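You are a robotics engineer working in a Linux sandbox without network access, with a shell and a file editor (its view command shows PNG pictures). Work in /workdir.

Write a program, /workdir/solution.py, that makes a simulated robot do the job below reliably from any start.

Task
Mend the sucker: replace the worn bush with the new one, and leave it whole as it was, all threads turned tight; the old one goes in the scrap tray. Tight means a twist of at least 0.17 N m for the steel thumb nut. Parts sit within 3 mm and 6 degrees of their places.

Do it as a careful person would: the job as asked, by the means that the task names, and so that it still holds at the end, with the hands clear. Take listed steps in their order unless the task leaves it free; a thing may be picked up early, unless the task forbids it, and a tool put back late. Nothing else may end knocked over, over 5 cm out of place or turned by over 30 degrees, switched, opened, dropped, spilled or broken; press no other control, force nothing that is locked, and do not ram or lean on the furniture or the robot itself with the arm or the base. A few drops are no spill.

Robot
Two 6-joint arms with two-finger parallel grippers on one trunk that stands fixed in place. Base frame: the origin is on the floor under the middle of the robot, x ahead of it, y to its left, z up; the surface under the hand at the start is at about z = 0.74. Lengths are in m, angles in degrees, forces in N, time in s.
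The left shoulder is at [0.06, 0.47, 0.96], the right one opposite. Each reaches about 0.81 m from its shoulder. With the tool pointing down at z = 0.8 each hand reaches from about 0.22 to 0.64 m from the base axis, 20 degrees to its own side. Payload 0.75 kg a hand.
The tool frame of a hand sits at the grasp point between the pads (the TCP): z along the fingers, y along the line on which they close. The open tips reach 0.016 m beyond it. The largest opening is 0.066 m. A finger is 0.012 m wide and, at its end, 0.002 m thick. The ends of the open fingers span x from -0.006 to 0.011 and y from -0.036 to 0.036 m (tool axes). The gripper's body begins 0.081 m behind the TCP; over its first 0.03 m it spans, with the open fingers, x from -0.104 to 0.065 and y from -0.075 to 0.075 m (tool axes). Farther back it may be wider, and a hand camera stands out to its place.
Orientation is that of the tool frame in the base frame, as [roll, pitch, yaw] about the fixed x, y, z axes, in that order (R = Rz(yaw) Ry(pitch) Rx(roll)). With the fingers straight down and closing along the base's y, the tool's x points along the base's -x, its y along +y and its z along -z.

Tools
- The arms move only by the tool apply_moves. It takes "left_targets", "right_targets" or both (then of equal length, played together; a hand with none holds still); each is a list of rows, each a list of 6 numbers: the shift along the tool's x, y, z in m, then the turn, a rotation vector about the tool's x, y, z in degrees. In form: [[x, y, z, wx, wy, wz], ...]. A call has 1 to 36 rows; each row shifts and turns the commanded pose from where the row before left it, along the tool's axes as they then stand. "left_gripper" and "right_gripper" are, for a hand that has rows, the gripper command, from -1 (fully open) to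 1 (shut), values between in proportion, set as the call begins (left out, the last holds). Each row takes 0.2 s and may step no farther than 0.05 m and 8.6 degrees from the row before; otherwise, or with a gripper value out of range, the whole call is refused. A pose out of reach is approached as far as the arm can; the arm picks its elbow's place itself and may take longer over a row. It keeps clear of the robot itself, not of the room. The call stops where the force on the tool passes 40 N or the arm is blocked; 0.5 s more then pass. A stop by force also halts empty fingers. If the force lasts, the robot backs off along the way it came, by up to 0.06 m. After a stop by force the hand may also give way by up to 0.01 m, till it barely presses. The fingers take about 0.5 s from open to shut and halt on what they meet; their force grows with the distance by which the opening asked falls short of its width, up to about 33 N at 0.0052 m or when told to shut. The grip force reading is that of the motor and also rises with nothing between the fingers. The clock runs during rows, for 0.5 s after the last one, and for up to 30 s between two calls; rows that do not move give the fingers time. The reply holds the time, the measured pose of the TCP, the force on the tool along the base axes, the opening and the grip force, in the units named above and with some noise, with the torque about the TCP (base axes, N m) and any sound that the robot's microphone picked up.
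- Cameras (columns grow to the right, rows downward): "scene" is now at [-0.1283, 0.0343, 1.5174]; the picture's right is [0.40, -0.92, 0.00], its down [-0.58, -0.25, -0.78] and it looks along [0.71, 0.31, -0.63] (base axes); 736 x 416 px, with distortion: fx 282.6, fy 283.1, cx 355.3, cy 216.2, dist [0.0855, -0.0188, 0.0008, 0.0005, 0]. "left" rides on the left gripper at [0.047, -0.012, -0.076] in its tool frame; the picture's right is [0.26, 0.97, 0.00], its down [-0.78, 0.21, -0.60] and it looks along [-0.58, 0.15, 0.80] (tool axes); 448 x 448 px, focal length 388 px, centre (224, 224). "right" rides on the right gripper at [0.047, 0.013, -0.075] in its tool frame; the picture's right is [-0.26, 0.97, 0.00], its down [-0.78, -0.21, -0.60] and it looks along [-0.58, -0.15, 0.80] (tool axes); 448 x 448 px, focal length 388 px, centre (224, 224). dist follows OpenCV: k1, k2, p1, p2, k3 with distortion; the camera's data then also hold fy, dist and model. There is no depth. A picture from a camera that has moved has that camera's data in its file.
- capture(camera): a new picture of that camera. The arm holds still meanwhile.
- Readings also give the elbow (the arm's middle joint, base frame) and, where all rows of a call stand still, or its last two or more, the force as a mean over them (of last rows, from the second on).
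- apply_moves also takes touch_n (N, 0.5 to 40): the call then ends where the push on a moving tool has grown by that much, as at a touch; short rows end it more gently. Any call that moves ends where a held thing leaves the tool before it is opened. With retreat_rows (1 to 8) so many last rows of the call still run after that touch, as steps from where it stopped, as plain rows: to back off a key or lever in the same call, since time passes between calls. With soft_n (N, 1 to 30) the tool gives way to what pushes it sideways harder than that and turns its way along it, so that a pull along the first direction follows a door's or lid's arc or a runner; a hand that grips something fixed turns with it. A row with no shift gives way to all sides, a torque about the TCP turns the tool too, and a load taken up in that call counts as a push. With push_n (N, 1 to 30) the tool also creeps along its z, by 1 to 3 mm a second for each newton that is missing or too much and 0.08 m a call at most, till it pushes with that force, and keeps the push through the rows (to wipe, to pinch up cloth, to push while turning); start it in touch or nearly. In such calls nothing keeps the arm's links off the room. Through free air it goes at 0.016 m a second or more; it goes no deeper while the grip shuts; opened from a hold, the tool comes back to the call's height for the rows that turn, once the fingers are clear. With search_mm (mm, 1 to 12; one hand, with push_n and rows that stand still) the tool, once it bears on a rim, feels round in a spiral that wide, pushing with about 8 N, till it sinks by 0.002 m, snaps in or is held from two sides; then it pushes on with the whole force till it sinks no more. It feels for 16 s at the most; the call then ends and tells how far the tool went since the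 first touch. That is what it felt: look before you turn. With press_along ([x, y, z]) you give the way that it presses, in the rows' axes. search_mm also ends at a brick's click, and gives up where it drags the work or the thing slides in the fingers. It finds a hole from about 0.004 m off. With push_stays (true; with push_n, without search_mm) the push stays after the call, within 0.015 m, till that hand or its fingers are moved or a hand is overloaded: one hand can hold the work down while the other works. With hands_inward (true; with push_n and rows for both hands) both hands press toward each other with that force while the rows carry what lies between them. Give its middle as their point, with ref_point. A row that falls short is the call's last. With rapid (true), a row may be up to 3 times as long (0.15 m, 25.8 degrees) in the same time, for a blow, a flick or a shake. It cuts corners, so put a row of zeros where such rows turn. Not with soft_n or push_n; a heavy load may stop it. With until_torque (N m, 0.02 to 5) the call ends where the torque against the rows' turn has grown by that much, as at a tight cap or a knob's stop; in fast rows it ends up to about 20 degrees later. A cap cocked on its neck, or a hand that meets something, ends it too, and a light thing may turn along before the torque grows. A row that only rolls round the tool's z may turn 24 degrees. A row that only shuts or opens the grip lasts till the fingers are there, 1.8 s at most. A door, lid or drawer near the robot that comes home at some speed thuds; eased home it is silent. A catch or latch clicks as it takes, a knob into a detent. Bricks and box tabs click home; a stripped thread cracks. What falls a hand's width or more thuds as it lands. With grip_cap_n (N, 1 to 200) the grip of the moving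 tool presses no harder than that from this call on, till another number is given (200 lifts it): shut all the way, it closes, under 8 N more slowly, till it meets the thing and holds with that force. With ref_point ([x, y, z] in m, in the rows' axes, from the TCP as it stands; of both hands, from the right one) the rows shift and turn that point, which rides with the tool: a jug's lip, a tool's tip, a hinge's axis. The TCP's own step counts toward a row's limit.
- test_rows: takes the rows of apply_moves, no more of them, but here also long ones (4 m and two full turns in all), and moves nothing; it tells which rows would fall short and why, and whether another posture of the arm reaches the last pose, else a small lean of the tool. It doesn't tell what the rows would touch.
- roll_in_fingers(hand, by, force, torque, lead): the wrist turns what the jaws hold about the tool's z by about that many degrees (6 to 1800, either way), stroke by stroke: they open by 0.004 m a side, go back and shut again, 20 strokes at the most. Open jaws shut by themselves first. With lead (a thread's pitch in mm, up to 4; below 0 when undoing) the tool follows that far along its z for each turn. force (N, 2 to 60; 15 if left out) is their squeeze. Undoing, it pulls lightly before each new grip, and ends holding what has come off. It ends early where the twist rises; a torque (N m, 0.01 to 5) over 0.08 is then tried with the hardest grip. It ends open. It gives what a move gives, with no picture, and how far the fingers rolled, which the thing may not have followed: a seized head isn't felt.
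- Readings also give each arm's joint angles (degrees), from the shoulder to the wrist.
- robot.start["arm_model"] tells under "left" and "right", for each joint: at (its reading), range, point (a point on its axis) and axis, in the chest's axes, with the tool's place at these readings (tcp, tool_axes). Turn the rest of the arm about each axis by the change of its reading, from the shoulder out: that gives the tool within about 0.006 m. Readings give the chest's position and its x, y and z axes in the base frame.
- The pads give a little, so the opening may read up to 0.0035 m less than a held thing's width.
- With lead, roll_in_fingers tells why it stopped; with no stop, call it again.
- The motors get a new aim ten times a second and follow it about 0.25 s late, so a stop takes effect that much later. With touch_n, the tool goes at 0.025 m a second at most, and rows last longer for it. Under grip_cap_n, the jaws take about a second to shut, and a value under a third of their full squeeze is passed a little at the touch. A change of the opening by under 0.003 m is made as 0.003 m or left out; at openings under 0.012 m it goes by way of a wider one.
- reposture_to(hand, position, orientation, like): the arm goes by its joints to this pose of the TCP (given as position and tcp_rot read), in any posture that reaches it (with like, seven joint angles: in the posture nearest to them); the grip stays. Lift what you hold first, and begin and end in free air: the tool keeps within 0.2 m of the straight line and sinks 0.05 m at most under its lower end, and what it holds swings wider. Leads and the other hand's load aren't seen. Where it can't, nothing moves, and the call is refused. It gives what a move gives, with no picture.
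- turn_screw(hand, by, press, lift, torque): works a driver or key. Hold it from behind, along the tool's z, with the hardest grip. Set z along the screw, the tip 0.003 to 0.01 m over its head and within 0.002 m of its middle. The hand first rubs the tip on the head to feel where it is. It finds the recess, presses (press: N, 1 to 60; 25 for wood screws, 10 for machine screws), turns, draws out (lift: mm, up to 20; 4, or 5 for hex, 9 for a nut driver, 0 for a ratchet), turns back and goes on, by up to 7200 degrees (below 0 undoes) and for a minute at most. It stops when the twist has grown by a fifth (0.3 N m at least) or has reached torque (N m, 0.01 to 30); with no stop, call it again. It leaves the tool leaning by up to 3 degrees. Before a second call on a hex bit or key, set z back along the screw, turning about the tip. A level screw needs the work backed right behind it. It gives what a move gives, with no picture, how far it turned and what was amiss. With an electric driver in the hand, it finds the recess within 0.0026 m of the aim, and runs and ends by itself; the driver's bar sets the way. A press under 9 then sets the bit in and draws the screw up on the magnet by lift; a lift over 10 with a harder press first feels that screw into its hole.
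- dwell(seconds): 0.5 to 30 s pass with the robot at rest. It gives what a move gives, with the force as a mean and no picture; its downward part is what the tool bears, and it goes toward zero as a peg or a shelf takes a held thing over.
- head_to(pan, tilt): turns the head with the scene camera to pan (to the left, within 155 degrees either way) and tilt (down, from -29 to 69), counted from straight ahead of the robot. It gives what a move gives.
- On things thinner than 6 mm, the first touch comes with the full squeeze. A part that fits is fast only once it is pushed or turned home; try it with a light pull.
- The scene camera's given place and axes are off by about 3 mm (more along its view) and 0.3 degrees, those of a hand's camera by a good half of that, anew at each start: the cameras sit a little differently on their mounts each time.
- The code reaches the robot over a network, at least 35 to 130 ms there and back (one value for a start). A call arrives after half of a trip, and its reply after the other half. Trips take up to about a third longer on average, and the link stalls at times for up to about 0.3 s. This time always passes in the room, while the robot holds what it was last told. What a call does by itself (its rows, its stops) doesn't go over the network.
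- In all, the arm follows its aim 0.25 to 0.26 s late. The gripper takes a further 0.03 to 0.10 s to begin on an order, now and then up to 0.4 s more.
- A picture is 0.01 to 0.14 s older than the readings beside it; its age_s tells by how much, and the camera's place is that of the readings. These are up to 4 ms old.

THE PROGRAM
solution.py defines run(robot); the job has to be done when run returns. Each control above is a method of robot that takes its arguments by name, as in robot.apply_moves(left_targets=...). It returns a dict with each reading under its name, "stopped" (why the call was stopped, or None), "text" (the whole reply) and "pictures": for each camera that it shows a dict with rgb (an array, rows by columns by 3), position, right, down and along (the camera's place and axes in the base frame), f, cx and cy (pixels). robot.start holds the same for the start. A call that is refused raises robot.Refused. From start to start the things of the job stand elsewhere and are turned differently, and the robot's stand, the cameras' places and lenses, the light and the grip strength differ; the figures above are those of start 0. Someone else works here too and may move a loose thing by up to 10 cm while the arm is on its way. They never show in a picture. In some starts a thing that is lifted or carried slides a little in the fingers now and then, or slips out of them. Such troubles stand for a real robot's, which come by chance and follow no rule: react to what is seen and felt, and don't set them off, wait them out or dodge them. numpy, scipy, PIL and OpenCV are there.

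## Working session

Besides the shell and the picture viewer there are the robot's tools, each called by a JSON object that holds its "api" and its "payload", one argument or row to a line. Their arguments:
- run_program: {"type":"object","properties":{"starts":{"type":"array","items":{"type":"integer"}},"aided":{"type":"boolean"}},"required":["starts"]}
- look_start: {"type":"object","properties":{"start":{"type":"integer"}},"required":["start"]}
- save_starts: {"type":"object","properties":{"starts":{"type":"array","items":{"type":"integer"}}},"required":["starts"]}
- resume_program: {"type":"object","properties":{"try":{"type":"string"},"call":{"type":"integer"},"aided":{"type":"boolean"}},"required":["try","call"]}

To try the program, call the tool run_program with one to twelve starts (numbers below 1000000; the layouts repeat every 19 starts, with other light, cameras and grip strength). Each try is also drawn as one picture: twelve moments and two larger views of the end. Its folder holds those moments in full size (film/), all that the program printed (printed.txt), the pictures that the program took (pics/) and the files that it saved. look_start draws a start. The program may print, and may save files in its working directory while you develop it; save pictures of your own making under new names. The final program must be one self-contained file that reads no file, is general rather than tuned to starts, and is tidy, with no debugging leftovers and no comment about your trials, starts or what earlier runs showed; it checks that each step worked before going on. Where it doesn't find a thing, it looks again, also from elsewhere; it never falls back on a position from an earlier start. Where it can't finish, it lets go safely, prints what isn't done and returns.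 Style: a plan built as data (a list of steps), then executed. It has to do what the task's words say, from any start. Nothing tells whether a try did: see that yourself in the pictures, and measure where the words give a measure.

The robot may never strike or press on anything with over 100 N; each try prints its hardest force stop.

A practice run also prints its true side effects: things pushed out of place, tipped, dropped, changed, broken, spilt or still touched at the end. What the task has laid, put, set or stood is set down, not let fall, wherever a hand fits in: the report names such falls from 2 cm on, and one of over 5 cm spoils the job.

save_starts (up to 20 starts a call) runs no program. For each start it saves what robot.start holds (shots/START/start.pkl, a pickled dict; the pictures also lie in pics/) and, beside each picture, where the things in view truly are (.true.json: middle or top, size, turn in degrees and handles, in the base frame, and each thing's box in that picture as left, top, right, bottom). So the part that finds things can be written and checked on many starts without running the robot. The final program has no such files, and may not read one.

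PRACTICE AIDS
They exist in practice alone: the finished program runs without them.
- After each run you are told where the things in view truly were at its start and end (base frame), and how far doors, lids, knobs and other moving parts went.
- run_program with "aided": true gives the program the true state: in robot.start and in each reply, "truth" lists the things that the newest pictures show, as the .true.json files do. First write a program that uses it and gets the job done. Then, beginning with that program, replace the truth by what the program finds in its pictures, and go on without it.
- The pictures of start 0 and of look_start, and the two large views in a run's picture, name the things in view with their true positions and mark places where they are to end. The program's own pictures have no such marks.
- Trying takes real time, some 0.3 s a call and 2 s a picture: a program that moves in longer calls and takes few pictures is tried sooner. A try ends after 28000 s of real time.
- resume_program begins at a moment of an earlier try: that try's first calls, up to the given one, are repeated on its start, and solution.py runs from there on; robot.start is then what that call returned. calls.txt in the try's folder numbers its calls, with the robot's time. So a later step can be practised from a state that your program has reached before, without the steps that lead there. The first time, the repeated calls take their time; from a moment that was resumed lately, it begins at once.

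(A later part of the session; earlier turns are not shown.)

```bash
cd /workdir && cat src/p3_arm.py
```

```text
# ---------------------------------------------------------------- the arm

JOINTS = [0, 1, 3, 4, 5, 6]
FULL_OPENING = 66.0
TRAVEL_HEIGHT = TABLE + 170
SINKING_LAG = np.radians([0, 0.2, 0.1, 0, 0, 0])
FRICTION, BACKLASH = 8.5, 24.0
LARGEST_LAG = np.radians([0.7, 11, 8, 1.3, 1.1, 2.5])
DEAD_ZONE = np.radians([0.04, 0.05, 0.08, 0.15, 0.12, 0.3])
BREAKAWAY = np.radians([0.1, 0.7, 0.4, 0.15, 0.3, 0.2])
STIFFNESS = 1000 * np.array([43, 265, 227, 10.6, 37, 8.5])
FREE_READING = {1: -8.5, -1: 5.0}
GEARING = {1: np.array([1, 2.2, 2.2, 1, 1, 1]), -1: np.ones(6)}
FORCE_LIMIT = 38.0
ASTRAY = 25.0
LOCAL_ERROR = spread_of([1.0] * 3, [0.3] * 3)
MOVE_ERROR = spread_of([0.3] * 3, [0.1] * 3)


class Chain:
    """The arm's kinematics, as its motors read."""

    def __init__(self, start, side):
        model = start["arm_model"][side]
        chest = pose(np.array(start["chest axes"]).T, 1000 * np.array(start["chest position"]))
        self.home = np.radians(model["at"])[JOINTS]
        self.points = apply(chest, 1000 * np.array(model["point"])[JOINTS])
        axes = np.array(model["axis"])[JOINTS] @ chest[:3, :3].T
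        self.axes = axes / np.linalg.norm(axes, axis=1)[:, None]
        self.tool = chest @ pose(Rotation.from_matrix(np.array(model["tool_axes"]).T).as_matrix(),
                                 1000 * np.array(model["tcp"]))
        self.shoulder = self.points[1]
        self.wrist = apply(inv(self.tool), self.points[4])
        self.length = np.linalg.norm(self.points[[1, 4]] - self.points[2], axis=1).sum()

    def forward(self, angles):
        """The tool's pose and its Jacobian."""
        frame, axes, points = np.eye(4), [], []
        for axis, point, turn in zip(self.axes, self.points, angles - self.home):
            axes.append(frame[:3, :3] @ axis)
            points.append(apply(frame, point))
            frame = frame @ twist(np.r_[0, 0, 0, axis * turn], point)
        frame = frame @ self.tool
        return frame, np.vstack([np.cross(axes, frame[:3, 3] - points).T, np.transpose(axes)])

    def inverse(self, target, angles):
        scale = np.r_[1, 1, 1, 300, 300, 300]
        for _ in range(40):
            frame, jacobian = self.forward(angles)
            miss, jacobian = gap(target, frame) * scale, jacobian * scale[:, None]
            if np.abs(miss).max() < 0.005:
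                break
            step = np.linalg.solve(jacobian.T @ jacobian + np.eye(6), jacobian.T @ miss)
            angles = angles + step * min(1, 0.3 / np.abs(step).max())
        return angles

    def spare(self, tool):
        """By how much the wrist could go farther out before the arm is stretched."""
        arm = apply(tool, self.wrist) - self.shoulder
        distance = np.linalg.norm(arm)
        bend = max(np.radians(7), np.radians(11.5) - np.arcsin(arm[2] / distance))
        return self.length * np.cos(bend) - distance

    def wrist_bend(self, tool):
        """By about how many degrees the fingers point below or beside the forearm; at zero the wrist flips over."""
        arm = apply(tool, self.wrist) - self.shoulder
        distance = np.linalg.norm(arm)
        slope = np.arcsin(arm[2] / distance) - np.arccos(min(1, distance / self.length))
        forearm = expm(UP * np.arctan2(arm[1], arm[0])) @ expm([0, -slope, 0])
        _, beside, above = tool[:3, 2] @ forearm
        return np.degrees(max(-above, 0.6 * abs(beside) - 0.8 * above))

    def within_reach(self, tool):
        """The pose itself, or the pose drawn in toward the shoulder till the arm reaches it."""
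        inward = (self.shoulder - apply(tool, self.wrist)) * [1, 1, 0]
        for _ in range(4):
            tool = shift(*inward / np.linalg.norm(inward) * max(0, -self.spare(tool))) @ tool
        return tool


class Arm:
    """One arm. Poses given to it and told by it are true ones, as far as its camera has shown.

    The error of its readings is kept in a Kalman filter: an offset of each joint, a misplacement
    of the world about `anchor`, and a rest that holds only near the last picture.
    """

    def __init__(self, robot, side):
        self.robot, self.side = robot, side
        self.chain = Chain(robot.start, side)
        self.sounds = ""
        self.take(robot.start)
        self.command, self.rows = self.read, 0
        self.opening, self.holding, self.least_width = FULL_OPENING, False, 1.0
        self.anchor, self.last_seen = np.zeros(3), self.read
        self.error = np.zeros(18)
        self.spread = np.diag(np.r_[np.full(6, np.radians(2)), 6, 6, 3, np.radians([0.3, 0.3, 3]),
                                    np.sqrt(np.diag(LOCAL_ERROR))] ** 2)
        self.mount = inv(self.read) @ camera_pose(robot.start["pictures"][side])

    def take(self, reply):
        self.reply = reply
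        self.sounds += str(reply.get("heard") or "")
        turn = Rotation.from_euler("xyz", reply[self.side + "_tcp_rot"], degrees=True)
        self.read = pose(turn.as_matrix(), 1000 * np.array(reply[self.side + "_position"]))
        self.angles = self.chain.inverse(self.read, np.radians(reply[self.side + "_joint angles"])[JOINTS])
        self.width = 1000 * reply[self.side + "_gripper_width"]

    # -- readings and truth

    def nearness(self, read):
        step = gap(read, self.last_seen)
        return np.exp(-(np.linalg.norm(step[:3]) + 150 * np.linalg.norm(step[3:])) / 200)

    def sensitivity(self, read):
        """How the filter's state moves the tool at a read pose."""
        jacobian = self.chain.forward(self.chain.inverse(self.chain.within_reach(read), self.angles))[1]
        world = np.eye(6)
        world[:3, 3:] = -cross_matrix(read[:3, 3] - self.anchor)
        return np.hstack([jacobian, world, self.nearness(read) * np.eye(6)])

    @property
    def tool(self):
        return nudged(self.read, self.sensitivity(self.read) @ self.error)

    def reading_for(self, tool):
        read = tool
        for _ in range(2):
            read = nudged(tool, -self.sensitivity(read) @ self.error)
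        return read

    def doubt(self):
        """Move the filter on to the present pose; gives the covariance of the tool's pose."""
        keep = np.r_[np.ones(12), np.full(6, self.nearness(self.read))]
        self.error, self.spread = self.error * keep, self.spread * np.outer(keep, keep)
        self.spread[12:, 12:] += (1 - keep[-1] ** 2) * LOCAL_ERROR + MOVE_ERROR
        self.last_seen = self.read
        h = self.sensitivity(self.read)
        return h @ self.spread @ h.T

    def learn(self, tool, information):
        """Take in a tool pose that was fitted with the filter's own prediction as its prior."""
        h = self.sensitivity(self.read)
        prior = h @ self.spread @ h.T
        gain = self.spread @ h.T @ np.linalg.inv(prior)
        self.error = self.error + gain @ (gap(tool, self.read) - h @ self.error)
        self.spread = self.spread - gain @ (prior - np.linalg.inv(np.linalg.inv(prior) + information)) @ gain.T

    def shed_world_error(self):
        """Drop the level misplacement of the world; gives the motion that makes up for it."""
        level = self.error[6:12] * [1, 1, 0, 0, 0, 1]
        self.error[6:12] -= level
        return twist(-level, self.anchor)

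    def look(self):
        view = View(self.robot.capture(camera=self.side)["pictures"][self.side])
        view.hide_fingers(inv(self.mount), self.width)
        view.camera = self.tool @ self.mount
        return view

    def find_mount(self):
        """Correct the camera's place on the hand by where it sees the open fingers."""
        view = View(self.robot.capture(camera=self.side)["pictures"][self.side])
        found = view.fit([([finger_outline(self.width)], np.eye(4))], inv(self.mount),
                         spread_of([2, 2, 2], [0.05] * 3), (0, 0, 10), reach=24, swing=True)
        if found.score > 0.6:
            self.mount = inv(found.frame)
        return found.score > 0.6

    # -- moving

    def send(self, commands, opening=None, **options):
        """Play command poses, one a row; an early stop leaves the command where the hand is."""
        while commands:
            rows = []
            for command in commands[:36]:
                step = inv(self.command) @ command
                rows.append([*(step[:3, 3] / 1000).tolist(), *np.degrees(logm(step[:3, :3])).tolist()])
                self.command, self.rows = command, self.rows + 1
            if opening is not None:
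                self.opening = float(np.clip(opening, 0, FULL_OPENING))
                options[self.side + "_gripper"] = 1 - 2 * self.opening / FULL_OPENING
            self.take(self.robot.apply_moves(**{self.side + "_targets": rows}, **options))
            stopped = self.reply["stopped"]
            if stopped or "push_n" in options or "out of reach" in self.reply["text"]:
                self.relax()
            if self.holding and (self.width < self.least_width or "left the tool" in str(stopped)):
                self.holding = False
                raise Slip("the part has left the fingers")
            if stopped:
                return False
            commands = commands[36:] and self.straight(self.command, commands[36], 30) + commands[37:]
        return True

    def relax(self):
        """Take the strain out of all joints. This also makes the command a known one again."""
        self.command, self.rows = self.chain.within_reach(self.chain.forward(self.angles - self.sag)[0]), 0
        turn = Rotation.from_matrix(self.command[:3, :3]).as_euler("xyz", degrees=True)
        try:
            self.take(self.robot.reposture_to(hand=self.side, position=(self.command[:3, 3] / 1000).tolist(),
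                                              orientation=turn.tolist(), like=self.reply[self.side + "_joint angles"]))
        except self.robot.Refused:
            self.command = self.read

    def refresh(self):
        """Keep the small errors of many rows from adding up in the command."""
        if self.rows > 50:
            self.relax()

    def press(self, force, rows=6, way=np.zeros(3), **options):
        """Let the arm press straight down by itself, while it stands or goes a level way."""
        self.send([shift(*way * (k + 1) / rows) @ self.command for k in range(rows)],
                  push_n=force, press_along=(-UP @ self.tool[:3, :3]).tolist(), **options)

    def straight(self, start, end, stride):
        step = gap(end, start)
        n = int(np.ceil(max(np.linalg.norm(step[:3]) / stride, np.degrees(np.linalg.norm(step[3:])) / 7, 0.1)))
        return [self.chain.within_reach(nudged(start, step * (k + 1) / n)) for k in range(n)]

    def command_for(self, tool):
        read = self.chain.within_reach(self.reading_for(tool))
        return self.chain.forward(self.chain.inverse(read, self.angles) - SINKING_LAG)[0]

    def move_by(self, x=0.0, y=0.0, z=0.0, stride=10, **options):
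        return self.send(self.straight(self.command, shift(x, y, z) @ self.command, stride), **options)

    def travel(self, tool, height=TRAVEL_HEIGHT, **options):
        """Go up, across above everything, and down to a pose, so that friction always holds the arm back alike."""
        self.refresh()
        end = self.command_for(tool)
        lift = height - (self.tool[2, 3] - self.read[2, 3])
        tops = [shift(z=max(least, lift - c[2, 3])) @ c for c, least in ((self.command, 0), (end, BACKLASH))]
        rows = self.straight(self.command, tops[0], 20)
        tops = [self.chain.within_reach(top) for top in tops]
        a, b = (self.chain.inverse(top, self.angles) for top in tops)
        b[3:] = wrap(b[3:] if b[4] > 0 else b[3:] * [1, -1, 1] + [np.pi, 0, np.pi], 2 * np.pi)
        step = gap(tops[1], tops[0])
        n = 1 + int(max(np.linalg.norm(step[:3]) / 25, np.degrees(np.abs(b - a).max()) / 4,
                        np.degrees(np.linalg.norm(step[3:])) / 5))
        for k in range(1, n + 1):
            row = self.chain.forward(a + (b - a) * k / n)[0]
            rows.append(self.chain.within_reach(shift(z=max(0, lift - row[2, 3])) @ row))
        rows += self.straight(shift(z=tops[1][2, 3] - end[2, 3]) @ end, end, 15)
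        if not self.send(rows, **options):
            raise Trouble(f"the {self.side} hand was stopped on its way")

    def grip(self, opening, rows=3, **options):
        self.send([self.command] * rows, opening, **options)

    def miss(self, tool, point):
        """How far a point that rides with the tool is from where the pose would put it."""
        return apply(tool, point) - apply(self.tool, point)

    def bearing(self, point=PADS):
        """The joint offsets with which the hand pulls a point straight up with one newton."""
        frame, jacobian = self.chain.forward(self.angles)
        return jacobian.T @ np.r_[UP, np.cross(frame[:3, :3] @ point, UP)] / STIFFNESS

    @property
    def sag(self):
        """How far the joints hang behind their aims when their friction bears nothing."""
        reach = np.linalg.norm(self.read[:2, 3] - self.chain.shoulder[:2])
        return np.radians([0, 0.0024 * reach, 0.4, 0, 0, 0])

    def aims(self):
        return self.chain.inverse(self.command, self.angles)

    def effort(self):
        """The upward pull, in newtons, that the shoulder spends on its friction and on the work."""
        return (self.aims() + self.sag - self.angles)[1] / self.bearing()[1]

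    def twisting(self):
        """The clockwise twist, in N m, that the wrist spends on its friction and on the work."""
        by_lag = np.radians(yaw_of(inv(self.read) @ self.command)) * STIFFNESS[5] / 1000
        return (by_lag - self.read[:3, 2] @ self.reply[self.side + "_torque"]) / 2

    def angles_for(self, tool):
        return self.chain.inverse(self.chain.within_reach(self.reading_for(tool)), self.angles)

    def drive(self, aims, rows=1, wait=0, **options):
        """Take the command to these joint angles, after so many rows of standing still."""
        start = self.aims()
        rows = max(rows, int(np.ceil(np.max(np.degrees(np.abs(aims - start)) / [2, 2, 3, 4, 4, 8]))))
        path = [self.chain.forward(start + (aims - start) * (k + 1) / rows)[0] for k in range(rows)]
        return self.send([self.command] * wait + path, **options)

    def roll(self, degrees, rise=0.0, wait=0, **options):
        """Roll the hand; positive is clockwise as seen from above."""
        n = int(np.ceil(abs(degrees) / 23))
        rows = [shift(z=rise * k / n) @ self.command @ yawed(degrees * k / n) for k in range(1, n + 1)]
        return self.send([self.command] * wait + rows, **options)

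    def roll_to(self, tool, opening):
        """Set the fingers, then roll to a pose near by, with no strain in the joints."""
        self.refresh()
        end = self.chain.forward(self.angles_for(tool) - self.sag)[0]
        degrees = yaw_of(inv(self.command) @ end)
        n = int(np.ceil(abs(degrees) / 23))
        rolls = [end @ yawed(degrees * (k / n - 1)) for k in range(1, n + 1)]
        return self.send([self.command] + self.straight(self.command, end @ yawed(-degrees), 5) + rolls, opening)

    def held_back(self, aims):
        """Aims with the weak joints kept near where they are, so that nothing is forced sideways."""
        return np.clip(aims, self.angles - self.sag - LARGEST_LAG, self.angles - self.sag + LARGEST_LAG)

    def settle(self, tool, point=PADS, level=1.8, tries=5):
        """Work a point of the hand onto the upright through its place in a pose.

        The fine work is left to the two wrist joints, each pushed on a little till it slips.
        """
        for _ in range(tries):
            miss = self.miss(tool, point)
            if not level < np.hypot(*miss[:2]) < ASTRAY:
                break
            aims = self.aims()
            if np.hypot(*miss[:2]) > 5:
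                need = self.angles_for(shift(z=-miss[2]) @ tool) - self.angles
                way = np.sign(need) * (np.abs(need) > 2 * DEAD_ZONE)
                aims += 0.7 * need + way * np.maximum(0, BREAKAWAY - way * (aims + self.sag - self.angles))
            else:
                jacobian = self.chain.forward(self.angles)[1][:2, 3:5]
                need = np.linalg.solve(jacobian, miss[:2])
                wanted = np.abs(need) * np.linalg.norm(jacobian, axis=0) > 0.65 * level
                aims[3:5] += wanted * np.sign(need) * np.maximum(0.7 * np.abs(need), np.radians(0.12))
            self.drive(self.held_back(aims))

    def creep(self, tool, point=PADS, force=5.0, stride=3.0, wiggle=0.0, near=0.6):
        """Work straight up or down to a pose with at most this force beyond the arm's friction.

        Gives the distance that is left. A wiggle of the wrist keeps a sliding part from jamming.
        """
        self.refresh()
        way = 1 if self.miss(tool, point)[2] > 0 else -1
        aims = self.aims() + way * max(0, FRICTION - 3.5 - way * self.effort()) * self.bearing(point)
        progress, turned, idle = stride, 0.0, 0
        for _ in range(int(2 * abs(self.miss(tool, point)[2]) / stride + force) + 20):
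            left = way * self.miss(tool, point)[2]
            if np.hypot(*self.miss(tool, point)[:2]) > ASTRAY:
                raise Trouble(f"the {self.side} hand has been forced off its way")
            if left <= near or idle >= 2:
                break
            here = shift(z=-way * left) @ tool
            step = min(stride, 0.5 + 0.7 * left)
            rest = self.angles_for(here)
            ahead = self.angles_for(shift(z=way * step) @ here) - rest
            share = np.clip(progress / step, 0, 1)
            reading = self.reply[self.side + "_ft_force"]
            load = min(way * (FREE_READING[way] - reading[2]), (way * self.effort() - FRICTION - 1.5) / GEARING[way][1])
            room = min(force - load, FORCE_LIMIT - np.linalg.norm(reading))
            astray = rest - self.angles
            astray[5] += turned
            aims += 0.6 * (share if load > 2 else 1) * astray * (np.abs(astray) > DEAD_ZONE)
            push = way * GEARING[way] * min(1.1 * step * (1 - share), room)
            aims = self.held_back(aims) + ahead * share + push * self.bearing(point)
            swing = -np.radians(wiggle) * (np.sign(turned) or 1) - turned
            aims[5], turned = aims[5] + swing, turned + swing
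            if not self.drive(aims, 1 + int(step / 3.1)):
                break
            progress = left - way * self.miss(tool, point)[2]
            idle = idle + 1 if room < 1 and progress < 0.3 else 0
        if turned:
            self.roll(np.degrees(turned))
        return way * self.miss(tool, point)[2]

    def touch(self, tool):
        """Shut the fingers and work their tips down to a pose, till they bear on what is there."""
        self.grip(0)
        self.creep(shift(z=9) @ tool, TIPS, force=2, near=2)
        self.settle(tool, TIPS, level=1.2)
        self.creep(shift(z=-3) @ tool, TIPS, force=4)
```

```bash
cd /workdir && cat src/p4_eyes.py; cat build.sh; cat cases.txt; cat cases2.txt
```

```text
# ---------------------------------------------------------------- what is where

ON_BENCH = spread_of([4, 4, 3], [1.2, 1.2, 6])
ON_PIN = spread_of([2, 2, 2], [2, 2, 1])
ASKEW = spread_of([3, 3, 4], [5, 5, 5])
IN_FINGERS = spread_of([2, 1, 2], [3, 5, 2])
ARM_LENGTH, HIDDEN_STRIP = 700.0, 270.0
PISTON_PLAY = spread_of([0.4, 0.4, 2], [2.5, 2.5, 1])
PLATE_TIPS = [yawed(turn) @ pose(expm(np.radians([cant, pitch, 0])))
              for turn in range(-24, 25, 6) for cant in (-25, 0, 25) for pitch in range(-40, 41, 10)]


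def upright(frame):
    return yawed(yaw_of(frame), frame[:3, 3])


def bearing_of(point, origin):
    return np.degrees(np.arctan2(point[1] - origin[1], point[0] - origin[0]))


def level_distance(points, origin):
    return np.linalg.norm(points[..., :2] - origin[:2], axis=-1)


def convincing(fit):
    return fit if fit and fit.score > 0.5 else None


class Bench:
    """The robot's knowledge of the bench, and the looking that keeps it true."""

    def __init__(self, robot):
        self.robot = robot
        self.arms = {side: Arm(robot, side) for side in ("left", "right")}
        self.arm, self.helper = self.arms.values()
        self.fitter = self.arm
        self.parts = make_parts()
        self.piston = self.parts["piston"]
        self.sucker = self.tray = self.room = None
        self.retaken = False
        self.held, self.hold, self.heading, self.lean = None, None, 0.0, 0

    def seat_of(self, part, rise=0.0):
        return self.sucker @ shift(z=rise) @ part.seat

    def rise_of(self, part):
        return part.place[2, 3] - self.seat_of(part)[2, 3]

    def known_parts(self, but=None):
        if self.held:
            self.held.place = self.arm.tool @ self.hold
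        return [part for part in self.parts.values() if part.place is not None and part is not but]

    def obstacles(self, but=None):
        things = [(TRUNK_BULK, np.eye(4)), (BODY_BULK, self.sucker)]
        things += [(part.bulk, part.place) for part in self.known_parts(but)]
        return things + ([] if self.tray is None else [(TRAY_BULK, self.tray)])

    def solids(self, view, but=None):
        """All that may hide a part, in the camera's frame."""
        things = [(BODY, self.sucker)] + [(part.shapes, part.place) for part in self.known_parts(but)]
        return [(shapes, inv(view.camera) @ place) for shapes, place in things]

    def sight(self, rough=False):
        """Take a picture, and correct the arm's readings by the sucker if it shows."""
        arm = self.arm
        doubt = arm.doubt()
        view = arm.look()
        parts = self.known_parts()
        group = [(BODY, np.eye(4))] + [(p.shapes, inv(self.sucker) @ p.place) for p in parts if p.firm]
        loose = [(p.shapes, inv(view.camera) @ p.place) for p in parts if not p.firm]
        axes = np.kron(np.eye(2), self.sucker[:3, :3])
        found = view.fit(group, inv(view.camera) @ self.sucker, axes.T @ doubt @ axes,
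                         apply(inv(self.sucker), arm.tool[:3, 3]), loose, 80 if rough else 10, rough)
        view.anchored = found.score > 0.3 and found.count > 100 or found.score > 0.6 and found.count > 40 and not rough
        if view.anchored:
            arm.learn(self.sucker @ inv(found.frame) @ inv(arm.mount), axes @ found.information @ axes.T)
            view.camera = arm.tool @ arm.mount
        if self.held:
            self.see_held(view)
        return view

    def best_fit(self, part, view, places, spread, about, reach=0, swing=False):
        """The best fit of a part near any of the places, if it shows there."""
        solids = self.solids(view, part)
        fits = [view.fit([(part.shapes, np.eye(4))], inv(view.camera) @ place, spread, about, solids, reach, swing)
                for place in places]
        if part.colour is not plain and (spread is ON_BENCH or spread is ASKEW):
            patches = Patches(view, part.colour, solids)
            for found in fits:
                found.cover = patches.cover(part.shapes, found.frame)[0]
                found.merit *= found.cover ** 3
        for found in sorted(fits, key=lambda fit: -fit.merit):
            if found.score > (0.25 if found.cover > 0.8 else 0.35):
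                if not view.lacks(apply(found.frame, part.face()), part.colour, solids):
                    return found
        return None

    def see_held(self, view):
        """Find how the held part sits in the fingers, if it shows there."""
        part = self.held
        found = self.best_fit(part, view, [self.arm.tool @ self.hold], IN_FINGERS, part.grip, 16)
        if not found and part.form is BUSH or not convincing(found) and part.form is PLATE:
            swings = [twist(np.radians([0, 0, 0, 0, swing, 0]), PADS) for swing in (-50, -35, -20, 20, 35, 50)]
            places = [self.arm.tool @ swing @ self.hold for swing in swings]
            found = convincing(self.best_fit(part, view, places, IN_FINGERS, part.grip, 24)) or found
        if found:
            self.hold = self.arm.mount @ found.frame
            self.lean = np.degrees(np.arctan2(self.hold[2, 0], -self.hold[2, 2]))
        part.place = self.arm.tool @ self.hold
        return found is not None

    def locate(self, part, view):
        """Find a part on its pin or near its last known place on the bench; gives the fit, if there is one."""
        if part is self.piston and self.held:
            places = [part.place, self.seat_of(part, self.rise_of(part))]
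            found = self.best_fit(part, view, places, PISTON_PLAY, UP * 10)
        elif part is self.piston:
            places = [part.place] + [self.seat_of(part, rise) for rise in (0, 4, 8, 12)]
            found = self.best_fit(part, view, places, PISTON_PLAY, UP * 10)
            if not convincing(found):
                tilts = [yawed(way) @ pose(expm([0, 0.075, 0])) @ yawed(-way) for way in range(0, 360, 45)]
                places = [place @ tilt for place in places[1::2] for tilt in tilts]
                found = convincing(self.best_fit(part, view, places, PISTON_PLAY, UP * 10)) or found
        elif part.mounted:
            places = [part.place] + [self.seat_of(part, rise) for rise in (0, 3, 6, 9)]
            found = self.best_fit(part, view, places, ON_PIN, part.middle)
            found = found or self.best_fit(part, view, places[1:], ON_PIN, part.middle, 16)
            if part.form is PLATE and not convincing(found):
                found = self.hanging_fit(part, view) or found
        elif part.form is PLATE and part.place[2, 3] > TABLE + 5:
            found = convincing(self.best_fit(part, view, [part.place], ASKEW, part.middle, 24))
        else:
            found = self.best_fit(part, view, [upright(part.place)], ON_BENCH, part.middle, 24)
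        if found:
            part.place = view.camera @ found.frame
        return found

    def best_matches(self, part, view, places):
        """Those of many places at which a part's silhouette matches a patch of its colour best."""
        patches = Patches(view, part.colour, self.solids(view, part))
        covers = np.array([patches.cover(part.shapes, inv(view.camera) @ place, 16)[0] for place in places])
        return [places[k] for k in np.argsort(-covers)[:8] if covers[k] > 0.4]

    def hanging_fit(self, plate, view):
        """The best fit of a plate that has fallen back over the piston, turned and tipped any way."""
        places = [self.seat_of(plate, rise) @ yawed(turn) for rise in (0, 9, 18) for turn in range(-90, 90, 5)]
        places = self.best_matches(plate, view, places)[:4]
        if places:
            middle = yawed(yaw_of(places[0]), self.seat_of(plate, 14)[:3, 3])
            places += self.best_matches(plate, view, [middle @ tip for tip in PLATE_TIPS])
        return convincing(self.best_fit(plate, view, [plate.place] + places, ASKEW, plate.middle, 16))

    def propped_fit(self, plate, view, place):
        """The best fit of a plate that seems to lie flat at a place, but rests on other things."""
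        pixel = view.project(apply(inv(view.camera), place[:3, 3]))
        heights = [TABLE + max(12, np.abs(tip[2, :2]) @ PLATE.high[:2]) for tip in PLATE_TIPS]
        places = [yawed(yaw_of(place), view.ground_at(pixel, height)) @ tip for tip, height in zip(PLATE_TIPS, heights)]
        return convincing(self.best_fit(plate, view, self.best_matches(plate, view, places), ASKEW, plate.middle, 16))

    def askew(self, part):
        """Whether a mounted part is the plate with its holes beside the studs."""
        turn = wrap(yaw_of(part.place) - yaw_of(self.sucker), 180)
        return part.form is PLATE and (abs(turn) > 4 or part.place[2, 3] > TABLE + STUD_TOP - 2)

    def floor_at(self, point, but):
        """The height of what a part would lie on at a point: the sucker's plate, its body or the bench."""
        plate = self.parts["plate"]
        blocks = [(BODY[0], self.sucker)] + [(PLATE, plate.place)] * (plate is not but)
        return max([TABLE] + [place[2, 3] + block.high[2] for block, place in blocks
                              if (np.abs(apply(inv(place), point)) < block.high)[:2].all()])

    def may_lie_at(self, point):
        """Whether a point is in reach, and at the sucker, in the tray, on the bare bench or hidden by the trunk."""
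        near = [(self.sucker, 140)] + ([] if self.tray is None else [(self.tray, 75)])
        if level_distance(point, self.arm.chain.shoulder) > ARM_LENGTH:
            return False
        return (any(level_distance(point, place[:3, 3]) < radius for place, radius in near) or point[0] < HIDDEN_STRIP
                or self.room[::3, ::3][level_distance(Scene.GRID[::3, ::3], point) < 30].any())

    def vacant(self, part, place):
        """Whether no known thing is at a place, nor one mistaken for the part; the plate may lie on others."""
        if part.mistakes_at(place) > (0 if part.colour is plain else 1):
            return False
        taken = [thing for thing in self.obstacles(part) if thing[0] is not TRAY_BULK]
        return part.form is PLATE or (distance_to(apply(place, part.middle[None]), taken)[0] > 0
                                      and abs(self.floor_at(place[:3, 3], part) - place[2, 3]) < 10)

    def likely_places(self, part, view, radius):
        """The places on the bench or the sucker at which a part matches the picture best."""
        points = [point for point in view.ground_points(TABLE + part.height / 2, 48) if self.may_lie_at(point)]
        points += [apply(self.sucker, np.array([x, y, 0])) for x in (-40, 0, 40) for y in (-8, 8)]
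        patches, found = Patches(view, part.colour, self.solids(view, part)), []
        for point in points:
            floor = self.floor_at(point, part)
            for turn in [0] if part.round else range(-90, 90, 12):
                place = yawed(bearing_of(point, self.arm.chain.shoulder) + turn, [*point[:2], floor])
                frame = inv(view.camera) @ place
                pixel = view.project(apply(frame, part.middle))
                if level_distance(point, part.place[:3, 3]) > radius or not patches.near(pixel, 26):
                    break
                if part.colour is plain:
                    edges = view.edges([(part.shapes, np.eye(4))], frame)
                    merit, by = view.best_shift(edges[::1 + len(edges) // 150], frame, 26)
                else:
                    merit, by = patches.cover(part.shapes, frame, 26)
                place[:2, 3] = view.ground_at(pixel + by, floor + part.height / 2)[:2]
                found.append((merit, place))
        found.sort(key=lambda pair: -pair[0])
        places = (place for merit, place in found if merit > 0.5 and self.vacant(part, place))
        return list(itertools.islice(places, 8 if part.colour is plain else 4))

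    def scan(self, part, view, radius=np.inf):
        """Search a picture for a part that stands or lies within a radius of its supposed place."""
        options, way = [], (part.tilt, part.crowded)
        for tilt in part.tilts:
            part.lay(tilt)
            places = self.likely_places(part, view, radius)
            if tilt == way[0] and radius < np.inf:
                places.append(upright(part.place))
            fits = [self.best_fit(part, view, places, ON_BENCH, part.middle),
                    self.best_fit(part, view, places[:2], ON_BENCH, part.middle, 12, True)]
            if part.form is PLATE and places and not any(fit and fit.score > 0.7 for fit in fits):
                fits = [*map(convincing, fits), self.propped_fit(part, view, places[0])]
            found = max(filter(None, fits), key=lambda fit: fit.merit, default=None)
            if found and found.count > 50 and self.vacant(part, view.camera @ found.frame):
                distinct = found.least > max(0.75 * found.score, 0.55 if part.form is RING else 0.38)
                trusted = convincing(found) or not part.mistakes_at(view.camera @ found.frame)
                if distinct if part.colour is plain else found.cover > 0.65 and trusted:
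                    merit = (found.score + found.least) * found.count ** 0.8 * (found.cover or 1) ** 3
                    options.append((merit, tilt, view.camera @ found.frame))
        if options:
            _, tilt, part.place = max(options, key=lambda option: option[0])
            way, part.mounted = way if tilt == way[0] else (tilt,), False
        part.lay(*way)
        return bool(options)

    def verify(self, part, view):
        """Find a part from near by; of a doubtful one it is seen anew which way up it is."""
        if not (part.doubtful and part.form in TILTS and self.scan(part, view, 35)):
            found = self.locate(part, view)
            if not (convincing(found) if part.glimpsed and part.form in TILTS else found):
                return False
        part.glimpsed = False
        return True

    def look_at(self, point, distance, turn=0, rough=False):
        """Look at a point from so far, turned by so much from the arm's own bearing."""
        arm = self.arm
        for lean in (0, 10, 20, 30):
            tool = yawed(bearing_of(point, arm.chain.shoulder) + turn) @ pose(leaning(lean))
            tool[:3, 3] = point - apply(tool @ arm.mount, np.array([0, -0.15, 1]) * distance)
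            tool[2, 3] = max(tool[2, 3], TRAVEL_HEIGHT)
            if arm.chain.spare(tool) > 0:
                break
        arm.travel(tool, **({} if self.held else {"opening": FULL_OPENING}))
        return self.sight(rough)

    def views_for(self, part):
        """Pictures of where a part was, of where the head sees its colour, and of the bench all round."""
        point = np.r_[part.last_known[:2, 3], TABLE]
        for turn in (0, 50):
            yield self.look_at(point, 260, turn)
        hints = [] if part.colour is plain else self.scene().places(part.colour, 200, 8 * part.radius ** 2)
        hints = [hint[:3, 3] for hint in hints if self.may_lie_at(hint[:3, 3]) and self.vacant(part, hint)]
        for hint in sorted(hints, key=lambda hint: level_distance(hint, point))[:3]:
            yield self.look_at(hint, 260)
        yield self.look_at(point, 260, -50)
        offsets = ((-130, 0), (90, 0), (0, 150), (0, -150), (-130, 150), (-130, -150), (-250, 60), (-270, -110),
                   (0, 280), (0, -320), (-170, -320))
        for middle, turn in ((point, 0), (self.sucker[:3, 3], 70)):
            for spot in middle + np.c_[offsets, np.zeros(len(offsets))]:
                if 250 < level_distance(spot, self.arm.chain.shoulder) < ARM_LENGTH + 30:
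                    yield self.look_at(spot, 280, turn)

    def search(self, part, *views):
        """Look for a part all round where it was last known to be, in the given pictures first."""
        if part.glimpsed and part.last_known is not None:
            part.decoys.append(part.place)
        else:
            part.last_known, part.decoys, part.parked = part.place, [], False
        for view in itertools.chain(views, self.views_for(part)):
            if part.mounted and self.locate(part, view) or self.scan(part, view):
                part.glimpsed = part.doubtful = not part.mounted
                part.lost, part.hidden_from = False, None
                return
        part.place, part.glimpsed, part.lost, part.hidden_from = part.last_known, False, True, self.arm
        raise Trouble(f"the {part.name} is nowhere to be seen")

    def scene(self):
        return Scene(self.robot.capture(camera="scene")["pictures"]["scene"])

    def calibrate(self):
        """Find the error of the working arm's readings by looking at the sucker from two sides."""
        arm = self.arm
        arm.anchor = self.sucker[:3, 3]
        target = arm.anchor + UP * 60
        seen = [self.look_at(target, 280, 0, rough=True).anchored]
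        arm.find_mount()
        seen += [self.look_at(target, 210, turn, rough=True).anchored for turn in (-40, 20)]
        return sum(seen) >= 2
#!/bin/bash
# usage: build.sh            final program
#        build.sh 'PY'       practice build with extra settings
cd /workdir
python3 - <<'X'
names='p1_shapes p1b_parts p2_vision p2b_scene p3_arm p4_eyes p5_hands p6_job p7_run'.split()
open('solution.py','w').write('\n\n\n'.join(open(f'src/{n}.py').read().strip('\n') for n in names)+'\n')
X
if [ $# -gt 0 ]; then echo "$1" >> solution.py; cat src/dev.py >> solution.py; fi
python3 -c "import solution" && rm -rf trace.txt __pycache__
def lose(job, name):
    p = job.parts[name]; p.lost = True; p.place = job.sucker @ shift(z=120); p.mounted = p.firm = False
    job.recover()
def holdit(job, name, lean):
    p = job.parts[name]; p.lay(0); p.mounted = p.firm = False; job.held, job.hold, job.lean, job.arm.holding = p, p.hold(lean), lean, True
CASES={900:(('088_start22',9,0),[(lambda job: holdit(job,'worn bush',73),)]+PLAN[9:10])}
```

```bash
cd /workdir && cat src/dev.py; cat t53.py; cat t54.py; cat tr.sh
```

```text
import pickle as _pickle, time as _time, copy as _copy, glob as _glob, traceback as _tb
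np.set_printoptions(suppress=True, linewidth=200, precision=2)
DEV = dict(n=0, truth=None, log=[], fits=[], pics=[], marks={}, base=None, depth=0, job=None)
_trace = open('trace.txt', 'w')
def say(*a):
    print(f'{DEV["n"]:4d} ' + '  ' * DEV['depth'] + ' '.join(str(x) for x in a), file=_trace, flush=True)
def _r(x, k=1): return np.round(x, k)
def _rel(frame, point=np.zeros(3)):
    J = DEV['job']
    return apply(inv(J.sucker) @ frame, point) if J is not None and J.sucker is not None else apply(frame, point)
def _tilt(frame): return np.degrees(np.arccos(np.clip(frame[2, 2], -1, 1)))
def _true(name):
    J = DEV['job']; out = []
    for t in DEV['truth'] or []:
        if 'centre' in t and name.split()[-1] in t['name'] and ('bush' not in name or name == t['name']):
            out.append((t['centre'], t))
    return out
def _truth_text(part):
    J = DEV['job']; c = _true(part.name)
    if not c or part.place is None: return ''
    t = min(c, key=lambda p: np.linalg.norm(1000 * np.array(p[0]) - part.place[:3, 3]))[1]
    S = DEV.get('true_sucker', J.sucker)
    return f"| true {_r(apply(inv(S), 1000 * np.array(t['centre']))[:2], 0)} foot {round(t['foot_top_z'][0] * 1000 - 740)} tilt {t['tilt']}" + (f" yaw {t['yaw']:.0f}" if 'nut' in part.name else '')
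class _Robot:
    def __init__(s, r, start): s._r = r; s.start = start; s.Refused = r.Refused
    def __getattr__(s, name):
        f = getattr(s._r, name)
        def call(**kw):
            DEV['n'] += 1
            r = f(**kw)
            if r.get('truth') and r.get('pictures'): DEV['truth'] = r['truth']
            if r.get('heard') or 'push_n' in kw: say('!', name, 'HEARD', r.get('heard'), r.get('stopped'), r.get('the left tool went since the first touch'), r.get('left_mean force'), 'clock', r['clock'])
            DEV['log'].append((DEV['n'], name, kw, {k: v for k, v in r.items() if k != 'pictures'}))
            for cam, p in r.get('pictures', {}).items():
                DEV['pics'].append((DEV['n'], cam, {**p, 'rgb': cv2.imencode('.png', p['rgb'])[1]}))
            return r
        return call
_send = Arm.send
def _logged_send(a, commands, opening=None, **o):
    try: return _send(a, commands, opening, **o)
    finally:
        J = DEV['job']; r = a.reply; s = a.side
        t = a.tool; pt = J.hold[:3, 3] if J.held and J.arm is a else PADS
        say(f". {'foot' if pt is not PADS else 'pads'} {_r(_rel(t, pt))} hd {wrap(yaw_of(t) + 180):.0f} lag {_r(np.degrees(a.angles - a.aims() - a.sag))} eff {a.effort():.1f} w {a.width:.1f} g {r[s + '_grip_force']:.0f} F {_r(r[s + '_ft_force'], 0)} Tz {r[s + '_torque'][2]} tw {a.twisting():.2f}",
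            '!' + r['stopped'][:70] if r['stopped'] else '', '!HEARD ' + str(r['heard']) if r.get('heard') else '', '!REACH' if 'out of reach' in r['text'] else '')
def _dropping_send(a, commands, opening=None, **o):
    J = DEV['job']
    if globals().get('NEARDROP') and a.holding and J.held.name in NEARDROP and (J.held.name, len(DEV['marks'])) not in DEV.setdefault('dropped', []):
        rng = DEV.setdefault('rng', np.random.default_rng(int(1e4 * a.read[0, 3]) + globals().get('SEED', 0)))
        key = (J.held.name, len(DEV['marks']))
        plans = DEV.setdefault('plans', {})
        if key not in plans: plans[key] = (J.held.mounted, rng.random() < globals().get('ONPIN', 0.5), rng.uniform(83, 112), rng.uniform(8, 70), rng.uniform(-35, 35))
        off, on_pin, zr, dr, roll = plans[key]
        if (1000 * dr) % 1 > globals().get('CHANCE', 1): DEV['dropped'].append(key); return _logged_send(a, commands, opening, **o)
        if J.held.form is not PLATE: on_pin = False
        for k, c in enumerate(commands):
            p = _rel(a.tool @ inv(a.command) @ c @ J.hold); d = np.hypot(*p[:2])
            if (p[2] > zr if on_pin else d > dr) if off else (p[2] < zr and d < 8 if on_pin else d < dr):
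                DEV['dropped'].append(key)
                _logged_send(a, commands[:k + 1], opening, **o); a.holding = False
                if on_pin: _logged_send(a, [a.command @ yawed(roll * (i + 1) / 3) for i in range(3)])
                say('!! DROP', J.held.name, plans[key], _r(p)); _logged_send(a, [a.command] * 2, J.held.opening)
                raise Slip('drop')
    if globals().get('DROP') and a.holding and len(commands) > 8 and not J.held.mounted:
        rng = DEV.setdefault('rng', np.random.default_rng(int(1e4 * a.read[0, 3]) + globals().get('SEED', 0)))
        done = DEV.setdefault('dropped', [])
        if rng.random() < DROP and (J.held.name, len(DEV['marks'])) not in done:
            done.append((J.held.name, len(DEV['marks']))); k = rng.integers(1, len(commands) - 1)
            _logged_send(a, commands[:k], opening, **o); a.holding = False
            say('!! DROP', J.held.name); _logged_send(a, commands[k:k + 1], J.held.opening)
            raise Slip('drop')
    return _logged_send(a, commands, opening, **o)
Arm.send = _dropping_send
_fit = View.fit
def _name(s):
    if isinstance(s[0], Laid): return (_name0(s[0].shape), s[0].frame)
    return _name0(s)
def _name0(s):
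    for k, v in globals().items():
        if v is s: return k
    return '?'
def _packed(v):
    if not hasattr(v, 'packed'): v.packed = np.packbits(v.hidden)
    return v.packed
def _logged_fit(self, group, prior, spread, about, others=(), reach=0, swing=False):
    found = _fit(self, group, prior, spread, about, others, reach, swing)
    DEV['fits'].append(dict(n=DEV['pics'][-1][0] if DEV['pics'] else 0, group=[(_name(s), p) for s, p in group], others=[(_name(s), p) for s, p in others],
        prior=prior, spread=spread, about=about, reach=reach, swing=swing, frame=found.frame, score=found.score, count=found.count, hidden=_packed(self), camera=self.camera))
    return found
View.fit = _logged_fit
def _short(v):
    if isinstance(v, Part): return v.name
    if isinstance(v, np.ndarray) and v.shape == (4, 4): return f'@{_r(_rel(v))}'
    if isinstance(v, (float, np.floating)): return f'{v:.2f}'
    if isinstance(v, tuple): return '(' + ','.join(_short(x) for x in v) + ')'
    if isinstance(v, (View, range, Scene)): return ''
    if isinstance(v, Arm): return v.side
    if isinstance(v, list): return '[..]'
    return str(v)
def _wrap(cls, name, before=True, after=None):
    f = getattr(cls, name)
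    def g(s, *a, **k):
        if before: say(f'> {name}', *[_short(x) for x in a], *[f'{x}={_short(y)}' for x, y in k.items()])
        DEV['depth'] += before; n0 = len(DEV['fits']); t0 = s.arm.tool if isinstance(s, Bench) else None
        h0 = s.hold if isinstance(s, Bench) else None
        try: r = f(s, *a, **k)
        except Trouble as e:
            DEV['depth'] -= before; say(f'< {name} RAISED {type(e).__name__} {e}'); raise
        DEV['depth'] -= before
        if after: say(f'< {name}', after(s, a, r, DEV['fits'][n0:], t0, h0))
        return r
    setattr(cls, name, g)
def _best(fits):
    f = max(fits, key=lambda f: f['score'] * np.sqrt(f['count'])); return f"{f['score']:.2f}/{f['count']}"
def _sight(s, a, r, fits, t0, h0):
    g = gap(s.arm.tool, t0)
    return f"{_best(fits[:1])} {'' if r.anchored else 'LOOSE'} corr {_r(g[:3])} {_r(np.degrees(g[3:]))}"
def _held(s, a, r, fits, t0, h0):
    p = s.held; d = inv(h0) @ s.hold; c = UP * p.grip
    return f"{p.name} {_best(fits)} {'MISSED' if h0 is s.hold else ''} moved {_r(apply(d, c) - c)} {_r(np.degrees(logm(d[:3, :3])))} foot {_r(_rel(p.place))} tilt {_tilt(p.place):.1f} {_truth_text(p)}"
def _located(s, a, r, fits, t0, h0):
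    p = a[0]
    return f"{p.name} {bool(r)} {'REST %d' % p.tilt if p.tilt else ''} {_best(fits) if fits else ''} " + (f"foot {_r(_rel(p.place))} mid {_r(_rel(p.place, p.middle)[:2])} tilt {_tilt(p.place):.1f} {_truth_text(p)}" if p.place is not None else '')
_ret = lambda s, a, r, *_: _short(r)
_wrap(Bench, 'sight', False, _sight); _wrap(Bench, 'see_held', False, _held); _wrap(Bench, 'locate', False, _located); _wrap(Bench, 'scan', False, _located)
for _n in ('creep', 'press'): _wrap(Arm, _n, True, _ret)
_wrap(Arm, 'settle')
_wrap(Arm, 'find_mount', False, lambda s, a, r, fits, *_: f'{r} {_best(fits)}')
for _n in ('stance', 'free_spot'): _wrap(Hands, _n, False, _ret)
_wrap(Hands, 'way_to_take', False, lambda s, a, r, *_: f'{_short(r)} crowded {a[0].crowded}')
for _n in ('wrench', 'takes_thread'): _wrap(Hands, _n, True, _ret)
_wrap(Hands, 'stroke', False, lambda s, a, r, *_: f'{a[1]:.0f} {a[2]:.0f} rise {s.rise_of(a[0]):.1f}')
for _c, _skip in ((Bench, ('search', 'calibrate', 'look_at')), (Job, ('recover', 'retrieve', 'give_up', 'change_hands', 'bring_back')), (Hands, ('reach_for', 'let_go', 'draw_off', 'set_down', 'thread_on', 'push_home', 'carry_to_pin', 'press_on', 'park', 'drag_clear'))):
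    for _n in _skip:
        if hasattr(_c, _n): _wrap(_c, _n)
def _plain(v):
    if isinstance(v, Part): return ('#part', v.name)
    if isinstance(v, Arm): return ('#arm', v.side)
    return _copy.deepcopy(v)
def mark(job, name):
    DEV['marks'][name] = dict(n=DEV['n'], truth=DEV['truth'], true_sucker=DEV.get('true_sucker'),
        job={k: _plain(v) for k, v in vars(job).items() if k not in ('robot', 'arms', 'parts')},
        arms={s: {k: _plain(v) for k, v in vars(a).items() if k not in ('robot', 'chain')} for s, a in job.arms.items()},
        parts={n: {k: _plain(v) for k, v in vars(p).items() if k in ('place', 'mounted', 'firm', 'lost', 'doubtful', 'tilt', 'last_known', 'glimpsed', 'parked')} for n, p in job.parts.items()})
    say(f'== {name} @call {DEV["n"]} clock {job.arm.reply["clock"]}')
def restore(job):
    m = DEV['base']
    def live(v):
        if isinstance(v, tuple) and len(v) == 2 and isinstance(v[0], str):
            if v[0] == '#part': return job.parts[v[1]]
            if v[0] == '#arm': return job.arms[v[1]]
        return v
    for k, v in m['job'].items(): setattr(job, k, live(v))
    for s, d in m['arms'].items():
        for k, v in d.items(): setattr(job.arms[s], k, live(v))
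        job.arms[s].holding = bool(job.arms[s].holding)
    for n, d in m['parts'].items():
        for k, v in d.items(): setattr(job.parts[n], k, live(v))
        job.parts[n].lay(job.parts[n].tilt)
    DEV['truth'] = m['truth']
    if 'fitter' not in m['job']: job.fitter = job.arms['left']
    for a in job.arms.values(): a.relax(); DEV['n'] -= 0
    if m['true_sucker'] is not None: DEV['true_sucker'] = m['true_sucker']
_init = Job.__init__
def _job_init(job, robot):
    _init(job, robot); DEV['job'] = job
    if DEV['base']: restore(job)
    else:
        for t in robot.start.get('truth') or []:
            if t['name'] == 'blue cover plate' and 'centre' in t: DEV['true_sucker'] = yawed(t['yaw'], [1000 * t['centre'][0], 1000 * t['centre'][1], TABLE])
Job.__init__ = _job_init
def _marked(k, f):
    def g(job, *a):
        if k not in DEV['marks']:
            mark(job, k)
        say('#####', f.__name__, *a); DEV['depth'] = 0
        try: return f(job, *a)
        except Trouble as e:
            say('STEP RAISED', e); print(f'[{DEV["n"]}]', end=' '); raise
    g.__name__ = f.__name__; g.__doc__ = f.__doc__
    return g
_run = run
def run(robot):
    t = _time.time()
    start = robot.start
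    if 'CASES' in globals():
        global RESUME
        RESUME, PLAN[:] = CASES[min(CASES, key=lambda c: abs(c - start['clock']))]
    PLAN[:] = [(_marked(k, step[0]), *step[1:]) for k, step in enumerate(PLAN)][:globals().get('UPTO', 99)]
    if 'arm_model' not in start or start.get('clock', 0) > 0.5:
        old = _pickle.load(open(f'/workdir/runs/{RESUME[0]}/log.pkl', 'rb'))
        start = old['start']; DEV['base'] = old['marks'][RESUME[1]]; DEV['n'] = DEV['base']['n']
        PLAN[:] = PLAN[RESUME[2] if len(RESUME) > 2 else RESUME[1]:]
    try:
        _run(_Robot(robot, start))
        mark(DEV['job'], 'end')
    except Exception:
        say(_tb.format_exc()); print(_tb.format_exc()[-350:])
    finally:
        print('\ncalls', DEV['n'], 'pictures', len(DEV['pics']), 'real', round(_time.time() - t), 'clock', DEV['job'].arm.reply['clock'])
        DEV['start'] = start; DEV['job'] = None
        pics, fits = DEV.pop('pics'), DEV.pop('fits')
        _pickle.dump(DEV, open('log.pkl', 'wb'))
        for k in range(0, len(pics), 60): _pickle.dump(pics[k:k + 60], open(f'pics{k:03d}.pkl', 'wb'))
        _pickle.dump(fits, open('fits.pkl', 'wb'))
def drop_behind(job, name):
    p = job.parts[name]; job.fetch(p, 12); arm = job.arm
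    rng = DEV.setdefault('rng', np.random.default_rng(int(1e4 * arm.read[0, 3])))
    place = job.sucker @ shift(rng.uniform(-60, 60), rng.uniform(32, 42) + p.radius, 32)
    heading, _ = job.stance(p, place, [job.lean])
    arm.travel(job.tool_for(place, heading), height=TABLE + 190); arm.holding = False; arm.grip(p.width + 4)
    say('!! DROP', name, _r(_rel(place)))
    arm.move_by(z=30, stride=4)
    job.raise_hand()
def get_back(job, name):
    job.recover(); job.fetch(job.parts[name], 0); job.park()
import sys
from dl import load
import numpy as np
# t53.py RUN:START word : true places of a thing over time
D=load(sys.argv[1]);S=np.linalg.inv(D['true_sucker']);last={}
for n,_,_,r in D['log']:
    for t in r.get('truth') or []:
        if sys.argv[2] in t['name'] and 'centre' in t:
            c=1000*np.array(t['centre'])
            if np.abs(c-last.get(t['name'],0)).max()>6:
                last[t['name']]=c;print(n,t['name'],c.round(),(S@np.r_[c,1])[:3].round(),'tilt',t['tilt'])
from t28 import *
D=load('088:26')
for n in (700,705,709,714):
    J,m=state(D,n);p=J.parts['new bush'];J.arm=J.arms['left']
    p.place=J.sucker@shift(-5,136,0);J.scan(p,view_of(D,698),35);print(p.tilt,end=' -> ')
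    v=view_of(D,n);print(J.scan(p,v,35),p.tilt,apply(inv(J.sucker),p.place[:3,3]).round(),getattr(J.locate(p,v),'score',None))
p.lay(0);h=nudged(p.hold(70),np.radians([0,0,0,0,-25,0]));print(np.degrees(np.arctan2(h[2, 0], -h[2, 2])))
#!/bin/bash
# tr.sh run:start [from to [all]]: trace; without 'all' the single moves are left out unless flagged
if [[ $1 == *:* ]]; then f=runs/${1%:*}_start${1#*:}/trace.txt; else f=$(ls runs/$1_*/trace.txt | head -1); fi
awk -v a=${2:-0} -v b=${3:-99999} '$1>=a && $1<=b' $f | if [ -n "$4" ]; then cat; else grep -vE '^ *[0-9]+ +(\. [^!]*$|> (creep|settle|let_go|look_at)|< (stroke|settle True|creep -?0\.))'; fi | grep -vE '< press None|LOOSE corr \[0. 0. 0.\]' | sed -E 's/ +/ /g; s/\[ /[/g; s/ \]/]/g; s/\. /  /g; s/\.\]/]/g; s/-0 /0 /g; s/ +/ /g; s/^ //' | cut -c1-150
```

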